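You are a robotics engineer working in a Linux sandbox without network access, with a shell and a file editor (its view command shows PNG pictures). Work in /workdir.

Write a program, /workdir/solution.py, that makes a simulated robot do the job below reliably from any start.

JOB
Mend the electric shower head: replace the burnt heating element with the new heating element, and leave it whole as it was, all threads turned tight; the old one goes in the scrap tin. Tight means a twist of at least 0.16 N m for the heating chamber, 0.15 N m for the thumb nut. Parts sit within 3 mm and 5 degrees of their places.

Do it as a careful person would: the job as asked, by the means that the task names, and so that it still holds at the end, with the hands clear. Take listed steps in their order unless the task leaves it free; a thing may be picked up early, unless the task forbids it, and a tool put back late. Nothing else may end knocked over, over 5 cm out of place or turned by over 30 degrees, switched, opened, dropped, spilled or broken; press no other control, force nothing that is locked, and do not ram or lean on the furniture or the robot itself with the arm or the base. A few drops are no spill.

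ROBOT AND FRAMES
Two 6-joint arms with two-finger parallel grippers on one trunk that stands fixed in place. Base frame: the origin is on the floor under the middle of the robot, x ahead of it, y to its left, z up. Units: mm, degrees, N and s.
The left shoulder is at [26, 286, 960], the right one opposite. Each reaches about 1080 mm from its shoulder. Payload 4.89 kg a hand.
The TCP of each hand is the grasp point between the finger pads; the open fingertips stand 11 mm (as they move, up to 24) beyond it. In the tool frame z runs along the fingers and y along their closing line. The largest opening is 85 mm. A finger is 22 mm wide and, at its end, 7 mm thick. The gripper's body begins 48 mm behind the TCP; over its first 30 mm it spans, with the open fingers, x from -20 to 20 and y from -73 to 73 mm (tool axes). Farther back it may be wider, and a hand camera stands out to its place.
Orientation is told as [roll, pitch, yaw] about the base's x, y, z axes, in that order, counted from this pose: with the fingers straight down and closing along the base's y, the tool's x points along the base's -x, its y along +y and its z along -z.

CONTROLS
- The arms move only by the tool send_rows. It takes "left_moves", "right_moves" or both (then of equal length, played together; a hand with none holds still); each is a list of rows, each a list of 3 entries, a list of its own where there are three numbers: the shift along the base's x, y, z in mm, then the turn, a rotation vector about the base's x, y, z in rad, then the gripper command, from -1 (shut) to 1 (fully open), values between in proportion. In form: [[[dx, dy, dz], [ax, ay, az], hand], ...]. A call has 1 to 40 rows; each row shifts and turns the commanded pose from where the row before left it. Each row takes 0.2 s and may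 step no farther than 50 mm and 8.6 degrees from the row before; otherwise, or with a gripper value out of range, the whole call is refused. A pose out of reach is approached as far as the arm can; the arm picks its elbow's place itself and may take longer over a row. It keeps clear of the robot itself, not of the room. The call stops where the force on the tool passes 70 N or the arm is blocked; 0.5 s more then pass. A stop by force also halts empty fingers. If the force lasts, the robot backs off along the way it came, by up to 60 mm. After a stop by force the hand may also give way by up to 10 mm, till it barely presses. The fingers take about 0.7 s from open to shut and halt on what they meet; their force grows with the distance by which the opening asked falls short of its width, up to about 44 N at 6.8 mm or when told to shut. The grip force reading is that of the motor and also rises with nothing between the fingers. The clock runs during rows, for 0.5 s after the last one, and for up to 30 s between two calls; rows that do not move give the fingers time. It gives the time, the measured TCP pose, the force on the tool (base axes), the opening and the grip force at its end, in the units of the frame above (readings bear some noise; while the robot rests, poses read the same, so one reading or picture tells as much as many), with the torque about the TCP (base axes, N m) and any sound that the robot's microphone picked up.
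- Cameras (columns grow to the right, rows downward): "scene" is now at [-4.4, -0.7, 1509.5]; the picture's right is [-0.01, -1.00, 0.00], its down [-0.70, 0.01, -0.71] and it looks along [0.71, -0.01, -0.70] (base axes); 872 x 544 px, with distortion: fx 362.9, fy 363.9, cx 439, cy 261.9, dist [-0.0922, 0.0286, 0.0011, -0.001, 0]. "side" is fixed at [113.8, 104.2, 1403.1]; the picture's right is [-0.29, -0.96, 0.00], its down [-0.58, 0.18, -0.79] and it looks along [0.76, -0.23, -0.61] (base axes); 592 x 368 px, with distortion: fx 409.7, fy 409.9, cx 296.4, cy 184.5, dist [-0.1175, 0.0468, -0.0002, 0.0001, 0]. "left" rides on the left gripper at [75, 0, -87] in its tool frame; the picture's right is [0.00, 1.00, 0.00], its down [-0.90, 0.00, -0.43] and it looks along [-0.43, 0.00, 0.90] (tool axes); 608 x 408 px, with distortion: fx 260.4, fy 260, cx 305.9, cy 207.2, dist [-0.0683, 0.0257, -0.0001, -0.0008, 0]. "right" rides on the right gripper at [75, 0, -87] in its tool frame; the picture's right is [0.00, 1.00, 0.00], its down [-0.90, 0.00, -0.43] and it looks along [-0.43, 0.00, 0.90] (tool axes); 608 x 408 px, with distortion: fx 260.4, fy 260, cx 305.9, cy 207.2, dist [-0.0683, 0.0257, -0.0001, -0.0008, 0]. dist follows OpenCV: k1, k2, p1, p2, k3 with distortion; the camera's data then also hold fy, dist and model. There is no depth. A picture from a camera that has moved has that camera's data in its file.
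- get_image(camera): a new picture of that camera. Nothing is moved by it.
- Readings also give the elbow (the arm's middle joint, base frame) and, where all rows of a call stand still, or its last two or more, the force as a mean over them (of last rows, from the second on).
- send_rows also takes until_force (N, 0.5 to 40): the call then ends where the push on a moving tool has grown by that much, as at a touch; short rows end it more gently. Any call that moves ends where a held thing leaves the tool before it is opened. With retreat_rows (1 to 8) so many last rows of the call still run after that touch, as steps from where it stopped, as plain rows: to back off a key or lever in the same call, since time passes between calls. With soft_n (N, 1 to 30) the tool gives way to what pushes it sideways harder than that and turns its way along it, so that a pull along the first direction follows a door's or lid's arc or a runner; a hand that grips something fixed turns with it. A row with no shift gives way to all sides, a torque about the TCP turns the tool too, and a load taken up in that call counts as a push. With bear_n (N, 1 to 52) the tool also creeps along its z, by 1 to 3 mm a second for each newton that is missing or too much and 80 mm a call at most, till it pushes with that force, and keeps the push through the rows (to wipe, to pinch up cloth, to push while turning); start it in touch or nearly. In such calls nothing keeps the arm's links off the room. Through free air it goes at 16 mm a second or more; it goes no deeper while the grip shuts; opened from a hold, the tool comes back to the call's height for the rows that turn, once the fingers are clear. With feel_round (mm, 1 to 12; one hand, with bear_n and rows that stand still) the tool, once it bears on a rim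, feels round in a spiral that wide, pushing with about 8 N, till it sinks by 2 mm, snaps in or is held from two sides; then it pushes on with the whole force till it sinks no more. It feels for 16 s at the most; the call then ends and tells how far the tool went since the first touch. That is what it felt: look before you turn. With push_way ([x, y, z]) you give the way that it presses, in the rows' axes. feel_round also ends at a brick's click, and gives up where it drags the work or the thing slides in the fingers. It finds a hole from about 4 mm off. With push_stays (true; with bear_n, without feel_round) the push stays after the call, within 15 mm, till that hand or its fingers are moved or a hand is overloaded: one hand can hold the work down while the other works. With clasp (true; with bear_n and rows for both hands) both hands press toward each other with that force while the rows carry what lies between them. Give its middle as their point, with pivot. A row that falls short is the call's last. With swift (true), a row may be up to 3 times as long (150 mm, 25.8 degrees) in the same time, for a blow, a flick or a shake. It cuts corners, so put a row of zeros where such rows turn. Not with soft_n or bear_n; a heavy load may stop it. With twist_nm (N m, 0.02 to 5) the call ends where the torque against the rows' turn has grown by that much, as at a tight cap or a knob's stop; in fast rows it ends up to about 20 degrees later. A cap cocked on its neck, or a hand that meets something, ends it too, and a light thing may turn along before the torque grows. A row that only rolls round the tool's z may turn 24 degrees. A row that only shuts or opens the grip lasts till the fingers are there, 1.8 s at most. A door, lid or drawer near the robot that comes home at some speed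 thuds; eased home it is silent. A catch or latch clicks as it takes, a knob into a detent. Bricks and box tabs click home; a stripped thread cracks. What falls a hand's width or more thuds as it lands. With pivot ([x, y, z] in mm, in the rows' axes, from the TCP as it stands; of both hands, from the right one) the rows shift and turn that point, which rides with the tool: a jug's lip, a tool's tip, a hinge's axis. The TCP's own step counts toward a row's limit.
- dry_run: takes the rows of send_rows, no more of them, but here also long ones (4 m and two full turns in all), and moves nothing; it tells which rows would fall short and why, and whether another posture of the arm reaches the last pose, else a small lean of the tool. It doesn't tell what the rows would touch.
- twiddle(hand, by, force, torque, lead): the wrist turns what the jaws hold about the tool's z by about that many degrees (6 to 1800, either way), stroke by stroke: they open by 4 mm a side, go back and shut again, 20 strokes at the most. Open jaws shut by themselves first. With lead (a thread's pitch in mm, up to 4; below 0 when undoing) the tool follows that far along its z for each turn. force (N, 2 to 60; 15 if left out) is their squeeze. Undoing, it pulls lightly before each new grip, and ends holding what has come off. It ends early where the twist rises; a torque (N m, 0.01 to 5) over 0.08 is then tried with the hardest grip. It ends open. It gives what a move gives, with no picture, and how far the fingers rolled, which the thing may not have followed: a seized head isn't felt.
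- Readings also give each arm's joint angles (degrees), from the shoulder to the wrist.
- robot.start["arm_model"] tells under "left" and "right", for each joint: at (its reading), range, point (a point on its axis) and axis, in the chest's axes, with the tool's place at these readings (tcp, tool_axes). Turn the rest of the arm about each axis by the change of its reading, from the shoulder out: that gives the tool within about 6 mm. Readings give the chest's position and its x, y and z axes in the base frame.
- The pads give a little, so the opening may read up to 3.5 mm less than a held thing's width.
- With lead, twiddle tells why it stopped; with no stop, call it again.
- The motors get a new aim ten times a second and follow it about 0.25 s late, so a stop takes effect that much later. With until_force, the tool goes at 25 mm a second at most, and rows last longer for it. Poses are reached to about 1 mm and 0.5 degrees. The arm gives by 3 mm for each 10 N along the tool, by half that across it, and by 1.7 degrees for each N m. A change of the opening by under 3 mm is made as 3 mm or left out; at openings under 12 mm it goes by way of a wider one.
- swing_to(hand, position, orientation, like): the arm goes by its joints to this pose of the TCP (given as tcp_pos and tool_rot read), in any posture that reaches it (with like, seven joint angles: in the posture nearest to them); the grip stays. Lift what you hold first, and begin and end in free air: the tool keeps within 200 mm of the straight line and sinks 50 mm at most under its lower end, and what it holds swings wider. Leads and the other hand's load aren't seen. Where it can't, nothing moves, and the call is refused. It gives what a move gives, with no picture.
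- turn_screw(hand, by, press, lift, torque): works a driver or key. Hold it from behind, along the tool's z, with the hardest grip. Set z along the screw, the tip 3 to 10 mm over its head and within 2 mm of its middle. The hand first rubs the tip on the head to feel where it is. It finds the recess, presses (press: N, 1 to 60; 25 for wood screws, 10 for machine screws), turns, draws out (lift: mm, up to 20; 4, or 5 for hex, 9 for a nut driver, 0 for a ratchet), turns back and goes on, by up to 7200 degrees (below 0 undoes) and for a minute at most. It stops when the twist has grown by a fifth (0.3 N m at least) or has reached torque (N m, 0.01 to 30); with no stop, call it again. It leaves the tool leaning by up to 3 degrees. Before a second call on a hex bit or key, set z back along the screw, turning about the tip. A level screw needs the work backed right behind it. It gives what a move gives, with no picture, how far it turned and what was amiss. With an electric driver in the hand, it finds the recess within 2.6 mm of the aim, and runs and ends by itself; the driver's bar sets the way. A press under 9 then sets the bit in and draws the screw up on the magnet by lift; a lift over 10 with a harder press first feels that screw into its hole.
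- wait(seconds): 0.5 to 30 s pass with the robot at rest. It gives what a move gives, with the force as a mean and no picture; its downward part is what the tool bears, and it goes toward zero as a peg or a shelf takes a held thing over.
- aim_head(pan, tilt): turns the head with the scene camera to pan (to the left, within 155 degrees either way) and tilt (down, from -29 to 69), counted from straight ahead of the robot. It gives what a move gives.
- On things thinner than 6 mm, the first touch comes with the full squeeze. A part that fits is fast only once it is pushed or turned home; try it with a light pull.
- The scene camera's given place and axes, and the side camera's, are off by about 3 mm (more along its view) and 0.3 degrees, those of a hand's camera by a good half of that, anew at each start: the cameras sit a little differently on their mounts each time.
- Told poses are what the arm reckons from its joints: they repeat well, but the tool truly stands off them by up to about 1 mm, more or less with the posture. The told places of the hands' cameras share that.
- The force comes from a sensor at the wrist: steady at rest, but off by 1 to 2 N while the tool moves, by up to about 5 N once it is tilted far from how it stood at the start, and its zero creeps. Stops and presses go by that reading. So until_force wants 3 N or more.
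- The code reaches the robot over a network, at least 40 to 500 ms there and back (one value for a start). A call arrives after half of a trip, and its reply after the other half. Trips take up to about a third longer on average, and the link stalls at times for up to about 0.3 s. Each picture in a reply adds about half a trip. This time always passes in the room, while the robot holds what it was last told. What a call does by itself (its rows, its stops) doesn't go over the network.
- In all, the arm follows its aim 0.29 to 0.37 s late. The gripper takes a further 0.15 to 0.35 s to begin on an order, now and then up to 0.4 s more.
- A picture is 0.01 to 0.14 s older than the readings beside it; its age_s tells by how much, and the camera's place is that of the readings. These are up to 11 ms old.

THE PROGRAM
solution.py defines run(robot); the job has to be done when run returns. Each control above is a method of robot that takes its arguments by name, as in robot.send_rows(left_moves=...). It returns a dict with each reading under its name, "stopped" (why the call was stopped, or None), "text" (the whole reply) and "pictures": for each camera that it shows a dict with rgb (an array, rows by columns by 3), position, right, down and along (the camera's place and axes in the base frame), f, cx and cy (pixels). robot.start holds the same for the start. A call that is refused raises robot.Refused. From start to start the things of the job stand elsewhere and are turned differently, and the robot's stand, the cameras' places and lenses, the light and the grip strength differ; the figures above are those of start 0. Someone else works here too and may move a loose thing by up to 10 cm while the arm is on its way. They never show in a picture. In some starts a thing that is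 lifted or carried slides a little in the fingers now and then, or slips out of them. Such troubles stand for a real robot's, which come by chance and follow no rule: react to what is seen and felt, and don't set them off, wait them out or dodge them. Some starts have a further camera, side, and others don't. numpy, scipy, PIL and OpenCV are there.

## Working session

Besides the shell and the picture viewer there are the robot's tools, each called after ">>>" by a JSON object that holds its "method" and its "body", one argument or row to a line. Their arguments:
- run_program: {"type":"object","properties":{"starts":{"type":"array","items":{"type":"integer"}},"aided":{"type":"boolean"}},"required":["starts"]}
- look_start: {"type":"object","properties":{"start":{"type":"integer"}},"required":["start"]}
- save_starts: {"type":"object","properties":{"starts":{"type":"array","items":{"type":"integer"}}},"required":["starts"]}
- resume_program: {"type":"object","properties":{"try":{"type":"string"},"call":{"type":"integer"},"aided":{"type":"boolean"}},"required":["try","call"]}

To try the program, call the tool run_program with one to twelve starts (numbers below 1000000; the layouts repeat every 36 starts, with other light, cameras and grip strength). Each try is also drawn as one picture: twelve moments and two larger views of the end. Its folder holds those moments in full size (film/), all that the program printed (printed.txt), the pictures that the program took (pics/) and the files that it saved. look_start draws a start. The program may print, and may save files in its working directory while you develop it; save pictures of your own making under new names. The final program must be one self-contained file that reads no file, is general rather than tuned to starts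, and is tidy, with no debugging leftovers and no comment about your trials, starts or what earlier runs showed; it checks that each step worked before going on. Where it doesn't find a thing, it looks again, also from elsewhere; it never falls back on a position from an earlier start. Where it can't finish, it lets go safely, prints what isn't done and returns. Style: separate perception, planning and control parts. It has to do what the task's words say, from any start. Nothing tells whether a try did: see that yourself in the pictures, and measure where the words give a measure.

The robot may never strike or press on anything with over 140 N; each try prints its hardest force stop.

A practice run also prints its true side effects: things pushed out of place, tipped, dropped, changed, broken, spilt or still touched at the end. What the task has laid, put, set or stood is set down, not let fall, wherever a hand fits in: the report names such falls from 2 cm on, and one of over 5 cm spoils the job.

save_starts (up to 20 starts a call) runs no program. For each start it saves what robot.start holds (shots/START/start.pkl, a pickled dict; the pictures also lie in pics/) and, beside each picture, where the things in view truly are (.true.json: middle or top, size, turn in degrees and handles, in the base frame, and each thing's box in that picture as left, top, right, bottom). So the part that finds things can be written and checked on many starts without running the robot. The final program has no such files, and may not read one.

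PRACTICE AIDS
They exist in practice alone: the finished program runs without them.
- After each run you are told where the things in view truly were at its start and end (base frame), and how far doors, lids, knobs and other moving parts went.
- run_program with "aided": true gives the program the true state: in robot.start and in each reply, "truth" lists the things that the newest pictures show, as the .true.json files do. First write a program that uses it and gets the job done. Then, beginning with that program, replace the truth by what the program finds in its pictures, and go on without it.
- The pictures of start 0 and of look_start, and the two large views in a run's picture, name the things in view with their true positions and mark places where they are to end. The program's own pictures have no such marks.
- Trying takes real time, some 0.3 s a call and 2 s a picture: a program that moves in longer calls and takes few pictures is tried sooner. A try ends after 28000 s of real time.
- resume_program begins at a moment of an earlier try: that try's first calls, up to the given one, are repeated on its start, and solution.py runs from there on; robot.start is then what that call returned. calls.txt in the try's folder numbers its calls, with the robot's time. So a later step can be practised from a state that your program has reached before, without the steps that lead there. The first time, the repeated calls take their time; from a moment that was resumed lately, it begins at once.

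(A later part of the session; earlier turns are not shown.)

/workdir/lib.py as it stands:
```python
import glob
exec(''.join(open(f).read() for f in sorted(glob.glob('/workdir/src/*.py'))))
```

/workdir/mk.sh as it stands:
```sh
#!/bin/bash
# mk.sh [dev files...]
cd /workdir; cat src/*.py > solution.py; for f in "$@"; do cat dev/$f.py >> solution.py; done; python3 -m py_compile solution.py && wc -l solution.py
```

```bash
cd /workdir; sed -n 291,545p src/60_job.py
```

```text
            raise Setback(f"the fingers met something over the {part.name}")
        if not right.grip(part.width, part.squeeze):
            right.open(part.width + 16)
            raise Setback(f"the fingers missed the {part.name}")
        self.grasp = grasp.taken(right.pose, pose)

    def let_go(self, top):
        """Open the fingers, and rise over a height."""
        self.right.open(self.grasp.part.width + 16)
        self.grasp = None
        self.rise(top + self.HOVER, 20.0)

    def stand_up(self, part):
        """Have the left hand hold a part that was taken lying, so that the right one can take it from above."""
        left, right, upright = self.left, self.right, Grasp.planned(part)
        beside = Pose(self.MEETING.point((0, 0, part.tips - 20)), tool_axes(-45, -105))
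        yaw = 45 if self.grasp.lean > 0 else -135
        self.go(self.grasp.around(self.MEETING, yaw))
        left.open(part.width + 30)
        self.go_left(beside.advanced(-90))
        if left.feel(beside, 8.0) or not left.grip(part.width):
            raise Blocked(f"the left hand missed the {part.name}")
        right.open(part.width + 20)
        self.grasp = None
        right.move([right.aim.advanced(-60), upright.around(self.MEETING.raised(90), yaw)])
        self.close_on(upright, self.MEETING)
        left.open(part.width + 30)
        left.move([beside.advanced(-90)])
        self.go_left(self.LEFT_REST)

    # ---- at the table ----

    def over_part(self, part):
        """Bring the open right hand over a part, and give the grasp to take it in."""
        layout, spare, grasp = self.layout, part in self.layout.in_block, None
        spot = layout.block if spare else layout.laid[part]

        def pose_over():
            nonlocal grasp
            grasp, yaw, room = self.planner.way_to_take(part, spot.lying, self.right.aim.yaw + 30 * self.attempt)
            if (room < 12 or grasp.lean) and self.left.held_width:
                self.release_head()
                return pose_over()
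            return grasp.around(layout.pose_of(part), yaw).raised(part.height + 10 + self.HOVER - part.hang)

        if self.hover(BLOCK if spare else part_shape(part, spot.lying), spot, pose_over):
            return grasp
        if spare:
            self.seek_thing(part.name, BLOCK, spot)
        else:
            self.seek_part(part, spot.xy)
        raise Setback(f"the {part.name} was not where it had been")

    def lay_aside(self, part):
        spot = self.planner.resting_place(self.grasp)
        self.go(self.grasp.upright(spot.xy, HEADROOM + 4, spot.yaw))
        self.look()
        if not self.right.feel(self.grasp.upright(spot.xy, -9, spot.yaw), 3.5, 2.5) or self.foot_height() > 9:
            raise Setback(f"the {part.name} did not meet the table")
        spot = self.layout.laid[part] = Spot(spot.xy, spot.yaw + self.grasp.spin)
        self.let_go(part.height + 10)
        if not find_near(self.look(), SHAPES[part], spot):
            self.seek_part(part, spot.xy)

    def pick_up(self, part):
        """Take a part from the table or, the spare element, from its block."""
        layout, right = self.layout, self.right
        spare = part in layout.in_block
        right.open(part.width + 24)
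        self.close_on(self.over_part(part), layout.pose_of(part))
        layout.take(part)
        right.move([right.aim.raised(HEADROOM)], 6.0)
        if spare:
            right.move([right.aim.raised(38)], 15.0)
            slot = find_near(self.look(), SLOT, layout.block) or layout.block
            self.grasp.spin = slot.yaw - right.pose.yaw

    def scrap(self, part):
        right, tin = self.right, self.layout.tin
        if not self.hover(TIN, tin, lambda: self.planner.tin_pose(self.grasp).raised(70 + 12 * self.attempt)):
            self.seek_thing("scrap tin", TIN, tin)
            raise Setback("the scrap tin was not where it had been")
        pose = self.planner.tin_pose(self.grasp)
        self.go(pose.raised(70))
        right.move([pose.raised(14)], 15.0)
        right.feel(pose.raised(-12), 3.5, 2.0)
        if not find_near(self.look(), TIN, tin):
            raise Setback("the scrap tin was not under the hand")
        self.let_go(right.aim.position[2] - TABLE_Z + 40)
        if not self.see_in_tin():
            raise Setback(f"the {part.name} was not seen in the scrap tin")
        self.layout.in_tin.append(part)

    # ---- at the head ----

    def over_head(self, part, yaws=None, prefer=None):
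        """Have the left hand hold the head, and bring the right one over it, turned so that it can go down to a part's seat."""
        layout, newly_held = self.layout, not self.left.held_width

        def pose_over(yaws, prefer):
            grasp = self.grasp or Grasp.planned(part)
            over = layout.head_top + (HEADROOM if self.grasp else self.HOVER - part.hang)
            yaw, _ = self.planner.best_yaw(lambda yaw: [grasp.upright(layout.head.xy, height, yaw) for height in (over, part.seat)],
                                           part.width + 18, but=PARTS, yaws=yaws, prefer=prefer)
            return grasp.upright(layout.head.xy, over, yaw)

        if newly_held:
            if not self.planner.can_work():
                self.shift_head()
            self.go(pose_over(layout.head.yaw + np.array([90.0, -90.0]), None))
            self.hold_head()
        self.go(pose_over(yaws, prefer))
        view = self.look()
        if newly_held or FACE not in layout.fitted:     # the face has too much play to tell a small shift by
            self.see_head(view)

    def take_off(self, part):
        """Free a part from the head and lift it clear."""
        layout = self.layout
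        self.right.open(part.width + 18)
        self.over_head(part)
        if part.pitch:
            self.unscrew(part)
        else:
            self.close_on(Grasp.planned(part), layout.pose_of(part))
        layout.take(part)
        self.right.nudge(12.0, 2.0, 0)
        self.rise(layout.head_top + HEADROOM + self.grasp.foot[2], 12.0)

    def regrip(self, part, rise, clockwise):
        """Open, turn the wrist as far as it goes one way, and take a part again that stands so high over its seat."""
        right = self.right
        right.open(part.width + 14)
        self.grasp = None
        right.roll(right.roll_room()[0 if clockwise else 1])
        right.tare()
        self.close_on(Grasp.planned(part), self.layout.head.pose.raised(part.seat + rise))

    def unscrew(self, part):
        right, rise = self.right, 0.0
        for stroke in range(part.strokes):
            self.regrip(part, min(rise, part.thread), clockwise=True)
            if stroke == 0:
                right.roll(30.0, step=5.0)
            turn_by = right.roll_room()[1]
            right.roll(turn_by, part.pitch * turn_by / 360, 18.0)
            rise += part.pitch * turn_by / 360
            if rise > part.thread - 1.5 * part.pitch and not right.tug():
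                return
        raise Setback(f"the {part.name} did not come off its thread")

    def lower_into_place(self, yaw, rim, has_gone_in):
        """Lower the held part past a rim till it rests, there and at spots close by, till has_gone_in(count of tries)."""
        right, part, head = self.right, self.grasp.part, self.layout.head
        right.tare()
        if right.feel(self.grasp.upright(head.xy, rim + 10, yaw), 6.0):
            raise Setback(f"the {part.name} met something over its place")
        for count, offset in enumerate(self.SPOTS_CLOSE_BY):
            right.move([self.grasp.upright(head.xy + offset, rim + 5, yaw)], 12.0)
            right.feel(self.grasp.upright(head.xy + offset, part.seat + part.thread - 9, yaw), 4.0, 2.5)
            if has_gone_in(count):
                return
            right.nudge(4.0, 4.0, 0)
        if part is not NEW:     # set down and taken afresh, it sits true in the fingers; an element cannot stand on its blade
            self.get_clear(False)
            self.lay_aside(part)
        raise Setback(f"the {part.name} did not go into its place")

    def leave_fitted(self, part):
        """Let go of a part on the head, and see that it does not stand proud."""
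        self.let_go(self.layout.head_top)
        rise = find_seated(self.look(), self.layout.head, part)
        if rise is not None and rise > 3.5:
            raise Setback(f"the {part.name} was not down on its seat")

    def plug_in(self, part):
        """The element's blade goes into a slot that runs along the pipe."""
        right, head = self.right, self.layout.head
        self.over_head(part, head.yaw - self.grasp.spin + np.array([0.0, 180.0]))
        yaw = right.aim.yaw + wrap(head.yaw - self.grasp.spin - right.aim.yaw, 180)
        self.lower_into_place(yaw, SOCKET_TOP, lambda count: self.foot_height() < SOCKET_TOP - 4
                              or self.wind_in(91 if self.attempt or count > 4 else 21))
        self.rig.heard = ""
        for _ in range(16):
            right.nudge(-1.5, still=3)
            if right.lift > (20.0 if "snap" in self.rig.heard else 32.0):
                break
        right.ease()
        if "snap" not in self.rig.heard and not right.tug():
            raise Setback(f"the {part.name} did not snap in")
        self.layout.fitted.append(part)
        self.leave_fitted(part)

    def wind_in(self, reach):
        """Turn the element to and fro on the socket's rim, with a light push, and tell whether its blade drops in."""
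        right, start, turned = self.right, self.foot_height(), 0
        least, most = right.roll_room()
        least = int(np.clip(-reach, least, most - 2 * reach))
        for goal in (2, -2, *range(-7, least - 1, -7), *range(0, least + 2 * reach + 1, 7)):
            right.roll(goal - turned, step=0.5 if abs(goal) == 2 else 1.2 if abs(goal - turned) < 10 else 4.0, bear_n=5.0)
            turned = goal
            if self.foot_height() < start - 3.0 or abs(right.twist) > 0.2:
                right.untwist()
                return True
        return False

    def put_on(self, part):
        layout, right = self.layout, self.right
        rim = {CHAMBER: RING_TOP, FACE: STUD_TOP - FACE_ROOF, NUT: STUD_TOP + 3}.get(part, STUD_TOP)
        if part.pitch:
            self.over_head(part, [self.planner.turned_back(layout.head.xy)])
            self.lower_into_place(right.aim.yaw, rim, lambda _: self.catch_thread(part))
        else:
            self.over_head(part, prefer=layout.head.yaw - self.grasp.spin)
            self.lower_into_place(right.aim.yaw, rim, lambda _: self.foot_height() < (rim + part.seat) / 2)
        layout.fitted.append(part)
        if part.pitch:
            self.screw_on(part)
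        self.leave_fitted(part)

    def catch_thread(self, part):
        """Turn a part clockwise with a light push, and tell whether its thread has taken."""
        self.right.roll(self.right.roll_room()[0], step=part.pace, bear_n=4.0, twist_nm=0.11)
        return self.right.tug()

    def screw_on(self, part):
        right, rise = self.right, part.thread - part.pitch * WRIST_RANGE / 180
        for _ in range(part.strokes):
            self.regrip(part, max(rise, 0.0), clockwise=False)
            turn_by = right.roll_room()[0]
            if right.roll(turn_by, part.pitch * turn_by / 360, part.pace, twist_nm=0.11) and self.tighten(part):
                return
            rise += part.pitch * turn_by / 360
        raise Setback(f"the {part.name} did not come tight")

    def tighten(self, part):
        """Turn on in small steps, and tell whether the twist has come well over what is asked for."""
        right, most = self.right, 0.0
        for count in range(60):
            if right.roll_room()[0] > -3:
                self.regrip(part, 0.0, clockwise=False)
            right.roll(-3.0, still=3)
            most = max(most, right.twist)
            slipping = right.twist < most - 0.07
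            if most > part.twist or slipping and most > part.least_twist + 0.07:
                return True
            if count > 10 and most < 0.08:
                return False
        return most > part.least_twist + 0.03


def run(robot):
    Repair(robot).run()
```

```bash
cd /workdir; cat /tmp/prof.py; python3 /tmp/prof.py 2>&1 | head -20; ./mk.sh log; cat dev/log.py; cat dev/fake_plan.txt
```

```text
import cProfile,pstats,sys; sys.path.insert(0,'/workdir')
import fuzz
cProfile.run('fuzz.one(5,0,0)','/tmp/p.out'); pstats.Stats('/tmp/p.out').sort_stats('cumtime').print_stats(22)
ok   5 L5 9s 1107 
Mon Dec 28 01:01:37 2026    /tmp/p.out

         2585712 function calls (2585672 primitive calls) in 8.580 seconds

   Ordered by: cumulative time
   List reduced from 539 to 22 due to restriction <22>

   ncalls  tottime  percall  cumtime  percall filename:lineno(function)
        1    0.000    0.000    8.621    8.621 {built-in method builtins.exec}
        1    0.000    0.000    8.621    8.621 <string>:1(<module>)
        1    0.003    0.003    8.621    8.621 /workdir/fuzz.py:139(one)
        1    0.000    0.000    8.606    8.606 <string>:1681(run)
       13    0.000    0.000    8.563    0.659 <string>:1695(persist)
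       12    0.000    0.000    8.264    0.689 <string>:1733(bring)
    56/37    0.000    0.000    6.930    0.187 /workdir/fuzz.py:94(g)
       12    0.000    0.000    4.531    0.378 <string>:1851(over_head)
        4    0.030    0.008    3.923    0.981 <string>:1184(hold_poses)
     1618    1.326    0.001    3.515    0.002 <string>:1066(gaps_to_balls)
      578    0.014    0.000    3.162    0.005 <string>:1100(gaps)
2096 solution.py

# ---------------- dev: logging and data set ----------------
import pickle, sys, traceback, time
_n=[0]
_out=open('log.txt','w',buffering=1); _print=print
def log(*a): _print(*a,file=_out)
def print(*a):
    _print('[%d]'%_calls[0],*a); log('SAY',*a)
    if str(a[0]).startswith('Stopped'): log(traceback.format_exc())
_init=Bench.__init__; _job=[]
def _keep(self,robot): _job.append(self); _init(self,robot)
Bench.__init__=_keep
def _where():
    f=sys._getframe(2); names=[]; part=''
    while f:
        s=f.f_locals.get('self')
        if type(s).__name__=='Repair' and f.f_code.co_name not in('run','go','<lambda>','persist','bring','look','pose_over','views_of'):
            names.append(f.f_code.co_name)
        p=f.f_locals.get('part')
        if isinstance(p,Part): part=p.name.split()[-1 if 'element' not in p.name else 0]+':'
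        f=f.f_back
    return part+'/'.join(names[::-1])
_call=Rig.call; _last_truth={}; _calls=[0]
def _logged(self,control,**a):
    r=_call(self,control,**a); _calls[0]+=1
    h='left' if 'left_moves' in a else 'right'
    if control=='send_rows':
        rows=a[h+'_moves']; d=np.sum([x[0] for x in rows],0); w=np.degrees(np.sum([x[1] for x in rows],0))
        o=' '.join('%s=%s'%(k[:4],v) for k,v in a.items() if 'moves' not in k)
        st=r['stopped'] or ''
        st='TOUCH' if 'changed by as much' in st else 'TWIST' if 'torque grew' in st else st and 'STOP '+st[:230]
        s='%3d %.0f %s %s n%d %s %s g%.0f %s > p%s y%.0f F%s T%.2f w%.1f %s %s'%(_calls[0],r['time'],_where(),h[0].upper(),len(rows),'d%s'%d.round(1).tolist() if np.abs(d).max()>.05 else '','w%s'%w.round().astype(int).tolist() if np.abs(w).max()>.5 else '',(rows[-1][2]+1)*42.5,o,r[h+'_tcp_pos'],r[h+'_tool_rot'][2],r[h+'_wrist_force'],r[h+'_ft_torque'][2],r[h+'_gripper_width'],'HEARD '+str(r['heard']) if r.get('heard') else '',st)
        log(' '.join(s.replace(', ',',').split()))
        odd=[k for k in r if not k.startswith(('time','left_','right_','chest','head','text','stopped','pictures','truth','heard','right joints','left joints'))]
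        if odd: log('      ODD',{k:r[k] for k in odd})
    return r
Rig.call=_logged
_view=Rig.view; _truth={}
def _saved(self,camera,picture):
    v=_view(self,camera,picture); truth=self.readings.get('truth') or []
    v.truth={t['name']:t for t in truth}; _n[0]+=1; _truth.update(v.truth)
    job=_job[-1]
    L=job.layout; where=_where()
    rec=dict(camera=camera,where=where,pic={**picture,'rgb':cv2.imencode('.png',picture['rgb'])[1]},truth=v.truth,mount=self.mount,
        arms={h:(a.pose.position,a.pose.axes,a.opening,*a.balls()) for h,a in self.arms.items()},
        fitted=[p.name for p in L.fitted],laid={p.name:s.xy for p,s in L.laid.items()},held=job.grasp and job.grasp.part.name,foot=job.grasp and job.grasp.foot,
        head=L.head and (L.head.xy,L.head.yaw),block=L.block and (L.block.xy,L.block.yaw),tin=L.tin and (L.tin.xy,L.tin.yaw),hold=bool(job.left.held_width))
    pickle.dump(rec,open('d%03d.pkl'%_n[0],'wb'))
    line=''
    for name,t in v.truth.items():
        c=np.array(t.get('centre',t.get('top')),float); old=_last_truth.get(name)
        if job.grasp and name==job.grasp.part.name:
            p=self.arms['right'].pose; line+=' | HELD foot %s tilt %s spin %s'%(((c-p.position)@p.axes+[0,0,job.grasp.part.height/2]).round(1).tolist(),t.get('tilt'),round(wrap(t.get('yaw',0)-p.yaw)))
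        elif old is not None and (np.abs(old[0]-c)[:2 if 'tin' in name else 3].max()>1.5 or abs((old[1] or 0)-(t.get('tilt') or 0))>2):
            line+=' | NOW %s %s tilt %s yaw %s'%(name,c.tolist(),t.get('tilt'),t.get('yaw'))
        _last_truth[name]=(c,t.get('tilt'))
    log(('%3d PIC d%03d %s %s%s'%(_calls[0],_n[0],camera,where,line)).replace(', ',','))
    return v
Rig.view=_saved
def _fmt(x):
    if isinstance(x,Spot):
        best=min(_truth.values(),key=lambda t:distance(t.get('centre',t.get('top')),x.xy),default=None)
        return 'Spot(%.1f,%.1f,%.1f%s)'%(*x.xy,x.yaw,' lying'*x.lying)+(' true %s %s %s'%(best['name'],best.get('centre',best.get('top'))[:2],best.get('yaw')) if best else '')
    if isinstance(x,Grasp): return 'foot%s'%x.foot.round(1).tolist()
    if isinstance(x,tuple): return ' '.join(_fmt(y) for y in x)
    if isinstance(x,np.ndarray): return str(x.round(4).tolist())
    return '%.1f'%x if isinstance(x,float) else str(x)
_depth=[0]
def _spy(name):
    f=globals()[name]
    def g(*a,**k):
        t=time.process_time(); _depth[0]+=1
        try: r=f(*a,**k)
        finally: _depth[0]-=1
        if not _depth[0]: log(('    = %s %s (%.1fs)'%(name,_fmt(r),time.process_time()-t)).replace(', ',','))
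        return r
    globals()[name]=g
for _name in ('find_near','find_part','find_within','find_head','calibrate','find_held','find_seated','lies_in_tin'): _spy(_name)
_route=Planner.route; _nr=[0]
def _route2(self,arm,goal,grasp=None,wanted=14.0):
    r=_route(self,arm,goal,grasp,wanted)
    if r is None and _nr[0]<12:
        _nr[0]+=1; L=self.layout
        pickle.dump(dict(hand=arm.hand,goal=(goal.position,goal.axes),wanted=wanted,obst=L.obstacles(),tallest=L.tallest,
            grasp=grasp and (grasp.part.name,grasp.foot,grasp.lean),arms={a.hand:(a.pose.position,a.pose.axes,a.opening) for a in (self.left,self.right)}),open('noway%02d.pkl'%_nr[0],'wb'))
        log('    NOWAY %d'%_nr[0],arm.hand,_where(),goal.position.round(),self.gaps(arm,[arm.pose,goal],arm.opening,grasp).round(1))
    return r
Planner.route=_route2
{20:{'head':(70,0),'far thumb nut':925}, 7:{'far seal ring':950,'far sieve disc':925}, 18:{'far spray face':950}, 0:{'far heating chamber':940},
 4:{'topple heating chamber':('lay_aside',0)}, 1:{'topple heating chamber':('put_on',180)}, 2:{'topple heating chamber':('lay_aside',90),'topple burnt heating element':('scrap',-90)},
 5:{'topple burnt heating element':('scrap',180),'topple new heating element':('plug_in',0)}, 9:{'topple new heating element':('plug_in',90)},
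 3:{'topple new heating element':('plug_in',180),'slip heating chamber':('put_on',.3)}, 6:{'slip burnt heating element':('scrap',.5),'slip heating chamber':('lay_aside',.8)},
 10:{'slip sieve disc':('lay_aside',.6),'slip seal ring':('lay_aside',.6),'slip thumb nut':('put_on',.3),'slip spray face':('put_on',.3)}}
```

```bash
cd /workdir; export OMP_NUM_THREADS=1; python3 fuzz.py 188 189 25 0 2>&1 | tail -30 | cut -c1-250
```

```text
r face:g/put_on/lower_into_place 1 [794. -66. 892.] -185 
r face:g/put_on/lower_into_place 3 [794. -66. 853.] -185 
r face:g/put_on/leave_fitted/g/let_go/rise 3 [794. -66. 898.] -185 
r ring:pick_up/g/over_part/hover/go 41 [ 696. -114.  800.] -110 
r ring:pick_up/g/over_part/hover/go 1 [ 697. -113.  800.] -110 
r ring:pick_up/g/close_on 3 [ 697. -112.  766.] -110 
r ring:pick_up 3 [ 697. -112.  782.] -110 
r ring:g/put_on/over_head/go 21 [793. -66. 898.] 14 
r ring:g/put_on/lower_into_place 1 [793. -66. 892.] 14 
r ring:g/put_on/lower_into_place 1 [793. -66. 887.] 14 
r ring:g/put_on/lower_into_place 2 [793. -66. 864.] 14 
r ring:g/put_on/leave_fitted/g/let_go/rise 2 [793. -66. 898.] 14 
r nut:pick_up/g/over_part/hover/go 9 [ 744. -162.  806.] 29 
r nut:pick_up/g/over_part/hover/go 1 [ 743. -163.  806.] 29 
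r nut:pick_up/g/close_on 3 [ 744. -162.  766.] 29 
r nut:pick_up 3 [ 744. -162.  782.] 29 
r nut:g/put_on/over_head/go 24 [793. -66. 898.] -178 
r nut:g/put_on/lower_into_place 1 [793. -66. 895.] -178 
r nut:g/put_on/lower_into_place 1 [793. -66. 890.] -178 
r nut:g/put_on/lower_into_place 1 [793. -66. 880.] -178 
r nut:g/put_on/lower_into_place/catch_thread 24 [793. -66. 880.] -150 
r nut:g/put_on/spin/regrip 16 [793. -66. 880.] -178 
r nut:g/put_on/spin/regrip/g/close_on 1 [793. -66. 872.] -178 
r nut:g/put_on/spin 9 [793. -66. 872.] 1 
r nut:g/put_on/leave_fitted/g/let_go/rise 2 [793. -66. 902.] 1 
r withdraw/get_clear/rise 2 [793. -66. 918.] 1 
l withdraw/g/release_head 10 [706.  64. 902.] -57 
l withdraw/g/release_head/go_left 13 [ 450.  420. 1080.] 0 
r withdraw/rise 3 [793. -66. 960.] 1 
warn 188 L30 10s 1177 Setback: the right hand has no free way. @face:pick_up | STOP right meets other arm @get_clear/rise | Setback: the right hand was stopped on its way. @get_clear/rise
```

```bash
cd /workdir; export OMP_NUM_THREADS=1; python3 fuzz.py 188 189 25 0 2>&1 | grep -n -B14 -A12 'no free way' | head -70 | cut -c1-200; cat fuzz.py
```

```text
101-r chamber:g/put_on/spin 9 [793. -66. 818.] -13 
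102-r chamber:g/put_on/leave_fitted/g/let_go/rise 5 [793. -66. 898.] -13 
103-r disc:pick_up/g/over_part/hover/go 10 [ 829. -209.  806.] -13 
104-r disc:pick_up/g/over_part/hover/go 1 [ 829. -209.  806.] -13 
105-r disc:pick_up/g/close_on 3 [ 830. -209.  770.] -13 
106-r disc:pick_up 3 [ 830. -209.  786.] -13 
107-r disc:g/put_on/over_head/go 20 [793. -66. 902.] -250 
108-r disc:g/put_on/lower_into_place 1 [793. -67. 896.] -250 
109-r disc:g/put_on/lower_into_place 1 [793. -67. 891.] -250 
110-r disc:g/put_on/lower_into_place 4 [793. -67. 840.] -250 
111-r disc:g/put_on/leave_fitted/g/let_go/rise 3 [793. -67. 898.] -250 
112-r face:pick_up/g/over_part/hover/go 11 [624. -30. 840.] 65 
113-r face:pick_up/g/close_on 3 [625. -30. 802.] 65 
114-r face:pick_up 3 [625. -30. 818.] 65 
115:   NOTE Setback: the right hand has no free way. @face:pick_up
116-r get_clear/rise 8 [625. -30. 862.] 65 meets other arm
117-   NOTE STOP right meets other arm @get_clear/rise
118-   NOTE Setback: the right hand was stopped on its way. @get_clear/rise
119-r get_clear/rise 5 [625. -31. 935.] 65 
120-l get_clear/g/release_head 10 [704.  62. 902.] -56 
121-l get_clear/g/release_head/go_left 13 [ 450.  420. 1080.] 0 
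122-r face:g/put_on/over_head/go 6 [792. -67. 935.] 34 
123-l face:g/put_on/over_head/g/hold_head/near_pipe 13 [706.  62. 902.] -56 
124-l face:g/put_on/over_head/g/hold_head/g/close_on_pipe 10 [741.  12. 777.] -57 
125-r face:g/put_on/over_head/go 17 [793. -65. 935.] -185 
126-r face:g/put_on/lower_into_place 3 [794. -66. 897.] -185 
127-r face:g/put_on/lower_into_place 1 [794. -66. 892.] -185 
--
142-r nut:pick_up 3 [ 744. -162.  782.] 29 
143-r nut:g/put_on/over_head/go 24 [793. -66. 898.] -178 
144-r nut:g/put_on/lower_into_place 1 [793. -66. 895.] -178 
145-r nut:g/put_on/lower_into_place 1 [793. -66. 890.] -178 
146-r nut:g/put_on/lower_into_place 1 [793. -66. 880.] -178 
147-r nut:g/put_on/lower_into_place/catch_thread 24 [793. -66. 880.] -150 
148-r nut:g/put_on/spin/regrip 16 [793. -66. 880.] -178 
149-r nut:g/put_on/spin/regrip/g/close_on 1 [793. -66. 872.] -178 
150-r nut:g/put_on/spin 9 [793. -66. 872.] 1 
151-r nut:g/put_on/leave_fitted/g/let_go/rise 2 [793. -66. 902.] 1 
152-r withdraw/get_clear/rise 2 [793. -66. 918.] 1 
153-l withdraw/g/release_head 10 [706.  64. 902.] -57 
154-l withdraw/g/release_head/go_left 13 [ 450.  420. 1080.] 0 
155-r withdraw/rise 3 [793. -66. 960.] 1 
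156:warn 188 L30 11s 1177 Setback: the right hand has no free way. @face:pick_up | STOP right meets other arm @get_clear/rise | Setback: the right hand was stopped on its way. @get_clear/rise
"""Kinematic stand-in for the robot: runs the whole job with true perception, to find planner dead ends."""
import sys,pickle,glob,time,traceback,os,ds
os.environ['OMP_NUM_THREADS']=os.environ['OPENBLAS_NUM_THREADS']='1'
import lib
from lib import *
MAPS=pickle.load(open('v/maps.pkl','rb')); W=None; VERB=False
def caller(n=2): return sys._getframe(n).f_code.co_name
def where():
    f=sys._getframe(1); names=[]; part=''
    while f:
        if isinstance(f.f_locals.get('self'),Repair) and f.f_code.co_name not in('run','<lambda>','persist','bring'): names.append(f.f_code.co_name)
        if isinstance(f.f_locals.get('part'),Part): part=f.f_locals['part'].name.split()[-1 if 'element' not in f.f_locals['part'].name else 0]+':'
        f=f.f_back
    return part+'/'.join(names[::-1])
def note(s):
    W.notes.append(s)
    if VERB: print('   NOTE',s)
lib.print=lambda s:note(s[:70]+' @'+W.last)
class World: pass
class SimArm(Arm):
    def __init__(s,rig,hand):
        s.rig,s.hand=rig,hand; s.model=Kinematics(rig.readings,hand); s._pose=Arm.pose.fget(s); s._opening=85.; s.aim,s.asked,s.held_width=s._pose,85.,None
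    pose=property(lambda s:s._pose); opening=property(lambda s:s._opening); lift=twist=0.0
    def tare(s): pass
    def ease(s): pass
    def open(s,o):
        s.asked=s._opening=min(o,85.); s.held_width=None
    def grip(s,width,squeeze=0.): s._opening=s.held_width=width; return True
    def tug(s): return caller()!='unscrew'
    def nudge(s,height,step=1.5,still=2):
        s.rig.heard='snap'
        if height>0: s.send([(UP*height,np.zeros(3))])
    def feel(s,goal,force,step=5.):
        touch=force in(3.5,4.0)
        r=s.follow(s.model.glide(s.aim,goal.raised(9) if touch else goal,15.))
        return touch or bool(r)
    def send(s,steps,still=0,**o):
        poses=[]; p=s.aim; W.last=where()
        for a,b in steps: p=Pose(p.position+a,Rotation.from_rotvec(b).as_matrix()@p.axes); poses.append(p)
        if not poses: return None
        W.rows+=len(poses); pos,ax=np.array([q.position for q in poses]),np.array([q.axes for q in poses])
        ok=s.model.reaches(pos,ax,np.array([0,0,1,0,-12,0])); n=len(poses) if ok.all() else int(np.argmin(ok)); why=None if ok.all() else 'out of reach'
        if n:
            c,r=s.model.balls(pos[:n],ax[:n],s._opening,W.job.grasp if s.hand=='right' and s.held_width else None); other=s.rig.arms['left' if s.hand=='right' else 'right']
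            g=gaps_to_balls(c,r,*other.balls())
            if g.min()<3 and 'stand_up' not in W.last: n=int(np.argmax(g<3)); why='meets other arm'
            if n:
                g=gaps_to_posts(c[:n],r,W.hard).min()
                if g<0: note('HIT leaflet %.0f %s @%s'%(g,s.hand,W.last))
                if caller(3)=='move' and caller(4) in('go','go_left','near_pipe','survey'):
                    g=gaps_to_posts(c[:n],r,true_layout().posts()).min()
                    if g<-3: note('HIT thing %.0f %s @%s'%(g,s.hand,W.last))
                s.aim=poses[n-1]; s._pose=s.aim.shifted(W.rng.normal(0,.35,3))
        if VERB: print(s.hand[0],W.last,len(poses),s.aim.position.round(),round(s.aim.yaw),why or '')
        if why: note('STOP %s %s @%s'%(s.hand,why,W.last)); s.aim=s._pose
        return why
def true_layout():
    L=copy(W.job.layout); L.head=W.head; L.block=W.block; L.tin=W.tin; L.laid={p:W.laid.get(p,s) for p,s in L.laid.items()}; return L
class SimView:
    def __init__(s,pose): s.tool=pose
    def past(s,g): return s
    between=past
    def sees(s,xy):
        if s.tool is None: return True
        l=s.tool.local(at(xy,TABLE_Z+20))-(75,0,-87); z=l@(-.43,0,.9); return z>0 and abs(l[1]/z)<1.1 and -.75<l@(-.9,0,-.43)/z<.42
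class SimRig(Rig):
    def __init__(s,robot): s.readings=dict(robot); s.arms={h:SimArm(s,h) for h in('left','right')}; s.heard=''; s.mount=None
    def first_views(s): return [SimView(None)]
    def look(s,c): return SimView(s.arms[c].pose if c=='right' else None)
    def face(s,xy): pass
lib.Rig=SimRig
def seen(spot): return Spot(spot.xy+W.rng.normal(0,.5,2),spot.yaw+W.rng.normal(0,.5),spot.lying)
def thing(shape):
    if shape in(BLOCK,SLOT,SPARE): return W.block
    if shape is TIN: return W.tin
    for d in(SHAPES,LYING_SHAPES):
        for p,sh in d.items():
            if sh is shape: return W.laid.get(p)
    return W.head
def f_near(view,shape,guess):
    t=thing(shape); return seen(t) if t and distance(t.xy,guess.xy)<9 and view.sees(t.xy) else None
def f_in(t,views,tiles): return seen(t) if t and len(tiles) and np.abs(np.array(tiles)-t.xy).max(1).min()<36 and any(v.sees(t.xy) for v in views) else None
lib.find_near=f_near; lib.find_within=lambda v,sh,tiles,others=():f_in(thing(sh),v,tiles); lib.find_head=lambda v,tiles,f:f_in(W.head,[v],tiles)
lib.find_part=lambda v,p,tiles:f_in(W.laid.get(p),[v],tiles); lib.calibrate=lambda v,h,f:(seen(W.head),None); lib.find_held=lambda v,g:g
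lib.find_seated=lambda v,h,p:None if caller()=='locate' else 0.; lib.lies_in_tin=lambda v,t:OLD not in W.laid
def add(self,views):
    self.seen,self.wood,self.floor=W.map; _add(self,[])
_add=TableMap.add; TableMap.add=add
def spin(self,part):
    self.regrip(part,0.,clockwise=False); self.right.roll(self.right.roll_room()[0]*W.rng.random())
Repair.screw_on=spin
def wrapm(cls,name,before=None,after=None):
    f=getattr(cls,name)
    def g(self,*a,**k):
        if before: before(self,*a)
        r=f(self,*a,**k)
        if after: after(self,*a)
        return r
    setattr(cls,name,g)
def put(self,top):
    if caller(3)=='lay_aside': W.laid[self.grasp.part]=Spot(self.right.pose.point(self.grasp.foot)[:2],0.)
wrapm(Repair,'let_go',before=put)
wrapm(Repair,'close_on',after=lambda self,g,p:W.laid.pop(g.part,None))
def drawn(self):
    if self.left.held_width and caller(3)=='shift_head':
        new=Spot(self.left.pose.point(W.in_left.position)[:2],W.head.yaw+wrap(self.left.pose.yaw-W.left_yaw)); note('drew %.0f mm %.0f deg'%(distance(new.xy,W.head.xy),wrap(new.yaw-W.head.yaw))); W.head=new
def held(self,pose): W.in_left=Pose(self.left.pose.local(W.head.pose.position),None); W.left_yaw=self.left.pose.yaw
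wrapm(Bench,'release_head',before=drawn); wrapm(Bench,'close_on_pipe',after=held)
def free_place(xy,radius,but,least,most):
    L=true_layout(); posts=np.concatenate([L.posts(but),L.table.clutter]); 
    if but==('head',): posts=posts[np.linalg.norm(posts[:,:2]-xy,axis=1)>100]
    if but==('block',) or but==('tin',): posts=posts[np.linalg.norm(posts[:,:2]-xy,axis=1)>77]
    if W.job.left.held_width:
        c,r=W.job.left.balls(); low=c[:,2]-r<TABLE_Z+60; posts=np.concatenate([posts,np.column_stack([c[low,:2],r[low],r[low]])])
    for _ in range(40):
        new=xy+heading(W.rng.uniform(0,360))*W.rng.uniform(least,most)
        if (np.linalg.norm(posts[:,:2]-new,axis=1)-posts[:,2]).min()>radius+W.margin and L.table.room_at(new)[0]>radius*.7+15: return new
    return xy
def meddle(key):
    def f(self,*a):
        k=key if key!='part' else a[0]
        if W.move==k or W.move=='block' and k is NEW and NEW in self.layout.in_block:
            t={'head':W.head,'tin':W.tin,'block':W.block}.get(W.move) or W.laid.get(k)
            if t:
                r={'head':62,'tin':70,'block':48}.get(W.move) or k.radius
                new=free_place(t.xy,r,(W.move,),60,100); note('moved %s %s>%s'%(getattr(W.move,'name',W.move),t.xy.round(),new.round())); t.xy=new; W.move=None
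    return f
wrapm(Repair,'over_part',before=meddle('part')); wrapm(Repair,'scrap',before=meddle('tin')); wrapm(Bench,'hold_head',before=meddle('head'))
def slipping(name):
    def f(self,part):
        if W.slip==(name,part):
            W.slip=None; right=self.right; self.rise(self.layout.tallest+HEADROOM+self.grasp.foot[2]); xy=free_place(right.pose.position[:2],max(part.radius,part.height/2*(part in LYING_SHAPES)),(),0,130)
            if np.any(xy!=right.pose.position[:2]):
                W.laid[part]=Spot(xy,W.rng.uniform(0,360),not part.stands or part is CHAMBER and W.rng.random()<.5); right.held_width=None
                note('slip %s %s lying %s'%(part.name,xy.round(),W.laid[part].lying)); raise Setback('slipped')
    return f
for n in('lay_aside','put_on','scrap','plug_in'): wrapm(Repair,n,before=slipping(n))
_starts={}
def one(seed,jitter,trouble):
    global W
    W=World(); rng=W.rng=np.random.default_rng(seed); keys=sorted(MAPS); s=keys[seed%len(keys)]; m=MAPS[s]; W.notes=[]; W.rows=0; W.last=''; W.laid={}; W.margin=8
    if s not in _starts: _starts[s]={k:v for k,v in ds.start(s%36)[0].items() if k!='pictures'}
    seen_,wood,floor=(m[k].astype(float) for k in('seen','wood','floor'))
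    for k,r in(('head',105),('tin',100)):
        near=(np.linalg.norm(TableMap.CELLS-m[k][0],axis=2)<r)&(floor<.4*seen_); wood[near]=seen_[near]
    W.map=seen_,wood,floor
    W.head,W.block,W.tin=(Spot(m[k][0]+rng.uniform(-1,1,2)*jitter*a,m[k][1]+rng.uniform(-1,1)*jitter*b) for k,a,b in(('head',1,1),('block',1,1),('tin',.7,1)))
    lf=m['T'].get('leaflet'); W.hard=np.zeros((0,4)) if not lf else np.array([(*Spot(lf['xy'],lf['yaw']).point(a,-72+.55*z,0)[:2],4,TABLE_Z+z) for a in range(-185,186,20) for z in range(15,266,25)])
    W.move=W.slip=None
    if trouble==1: W.move=[NUT,SEAL,FACE,SIEVE,CHAMBER,'head','head','head','tin','block'][rng.integers(10)]
    if trouble==2: W.slip=[(n,p) for n in('lay_aside','put_on') for p in PARTS[:5]].__add__([('scrap',OLD),('plug_in',NEW)])[rng.integers(12)]
    t=time.time(); W.job=Repair(_starts[s]); W.job.run()
    bad=any(n.startswith('Stopped') for n in W.notes); odd=[n for n in W.notes if not n.startswith(('Setback: slipped',)) and 'not where it had been' not in n]
    out=[]
    for n in odd:
        if n not in out: out.append(n)
    print('FAIL' if bad else 'warn' if any(not n.startswith(('moved','slip')) for n in odd) else 'ok  ',seed,'L%d'%(s%36),'%.0fs'%(time.time()-t),W.rows,' | '.join(out),flush=True)
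if __name__=='__main__':
    a,b,jitter,trouble=map(int,sys.argv[1:5]); VERB=a+1==b
    for seed in range(a,b): one(seed,jitter,trouble)
```

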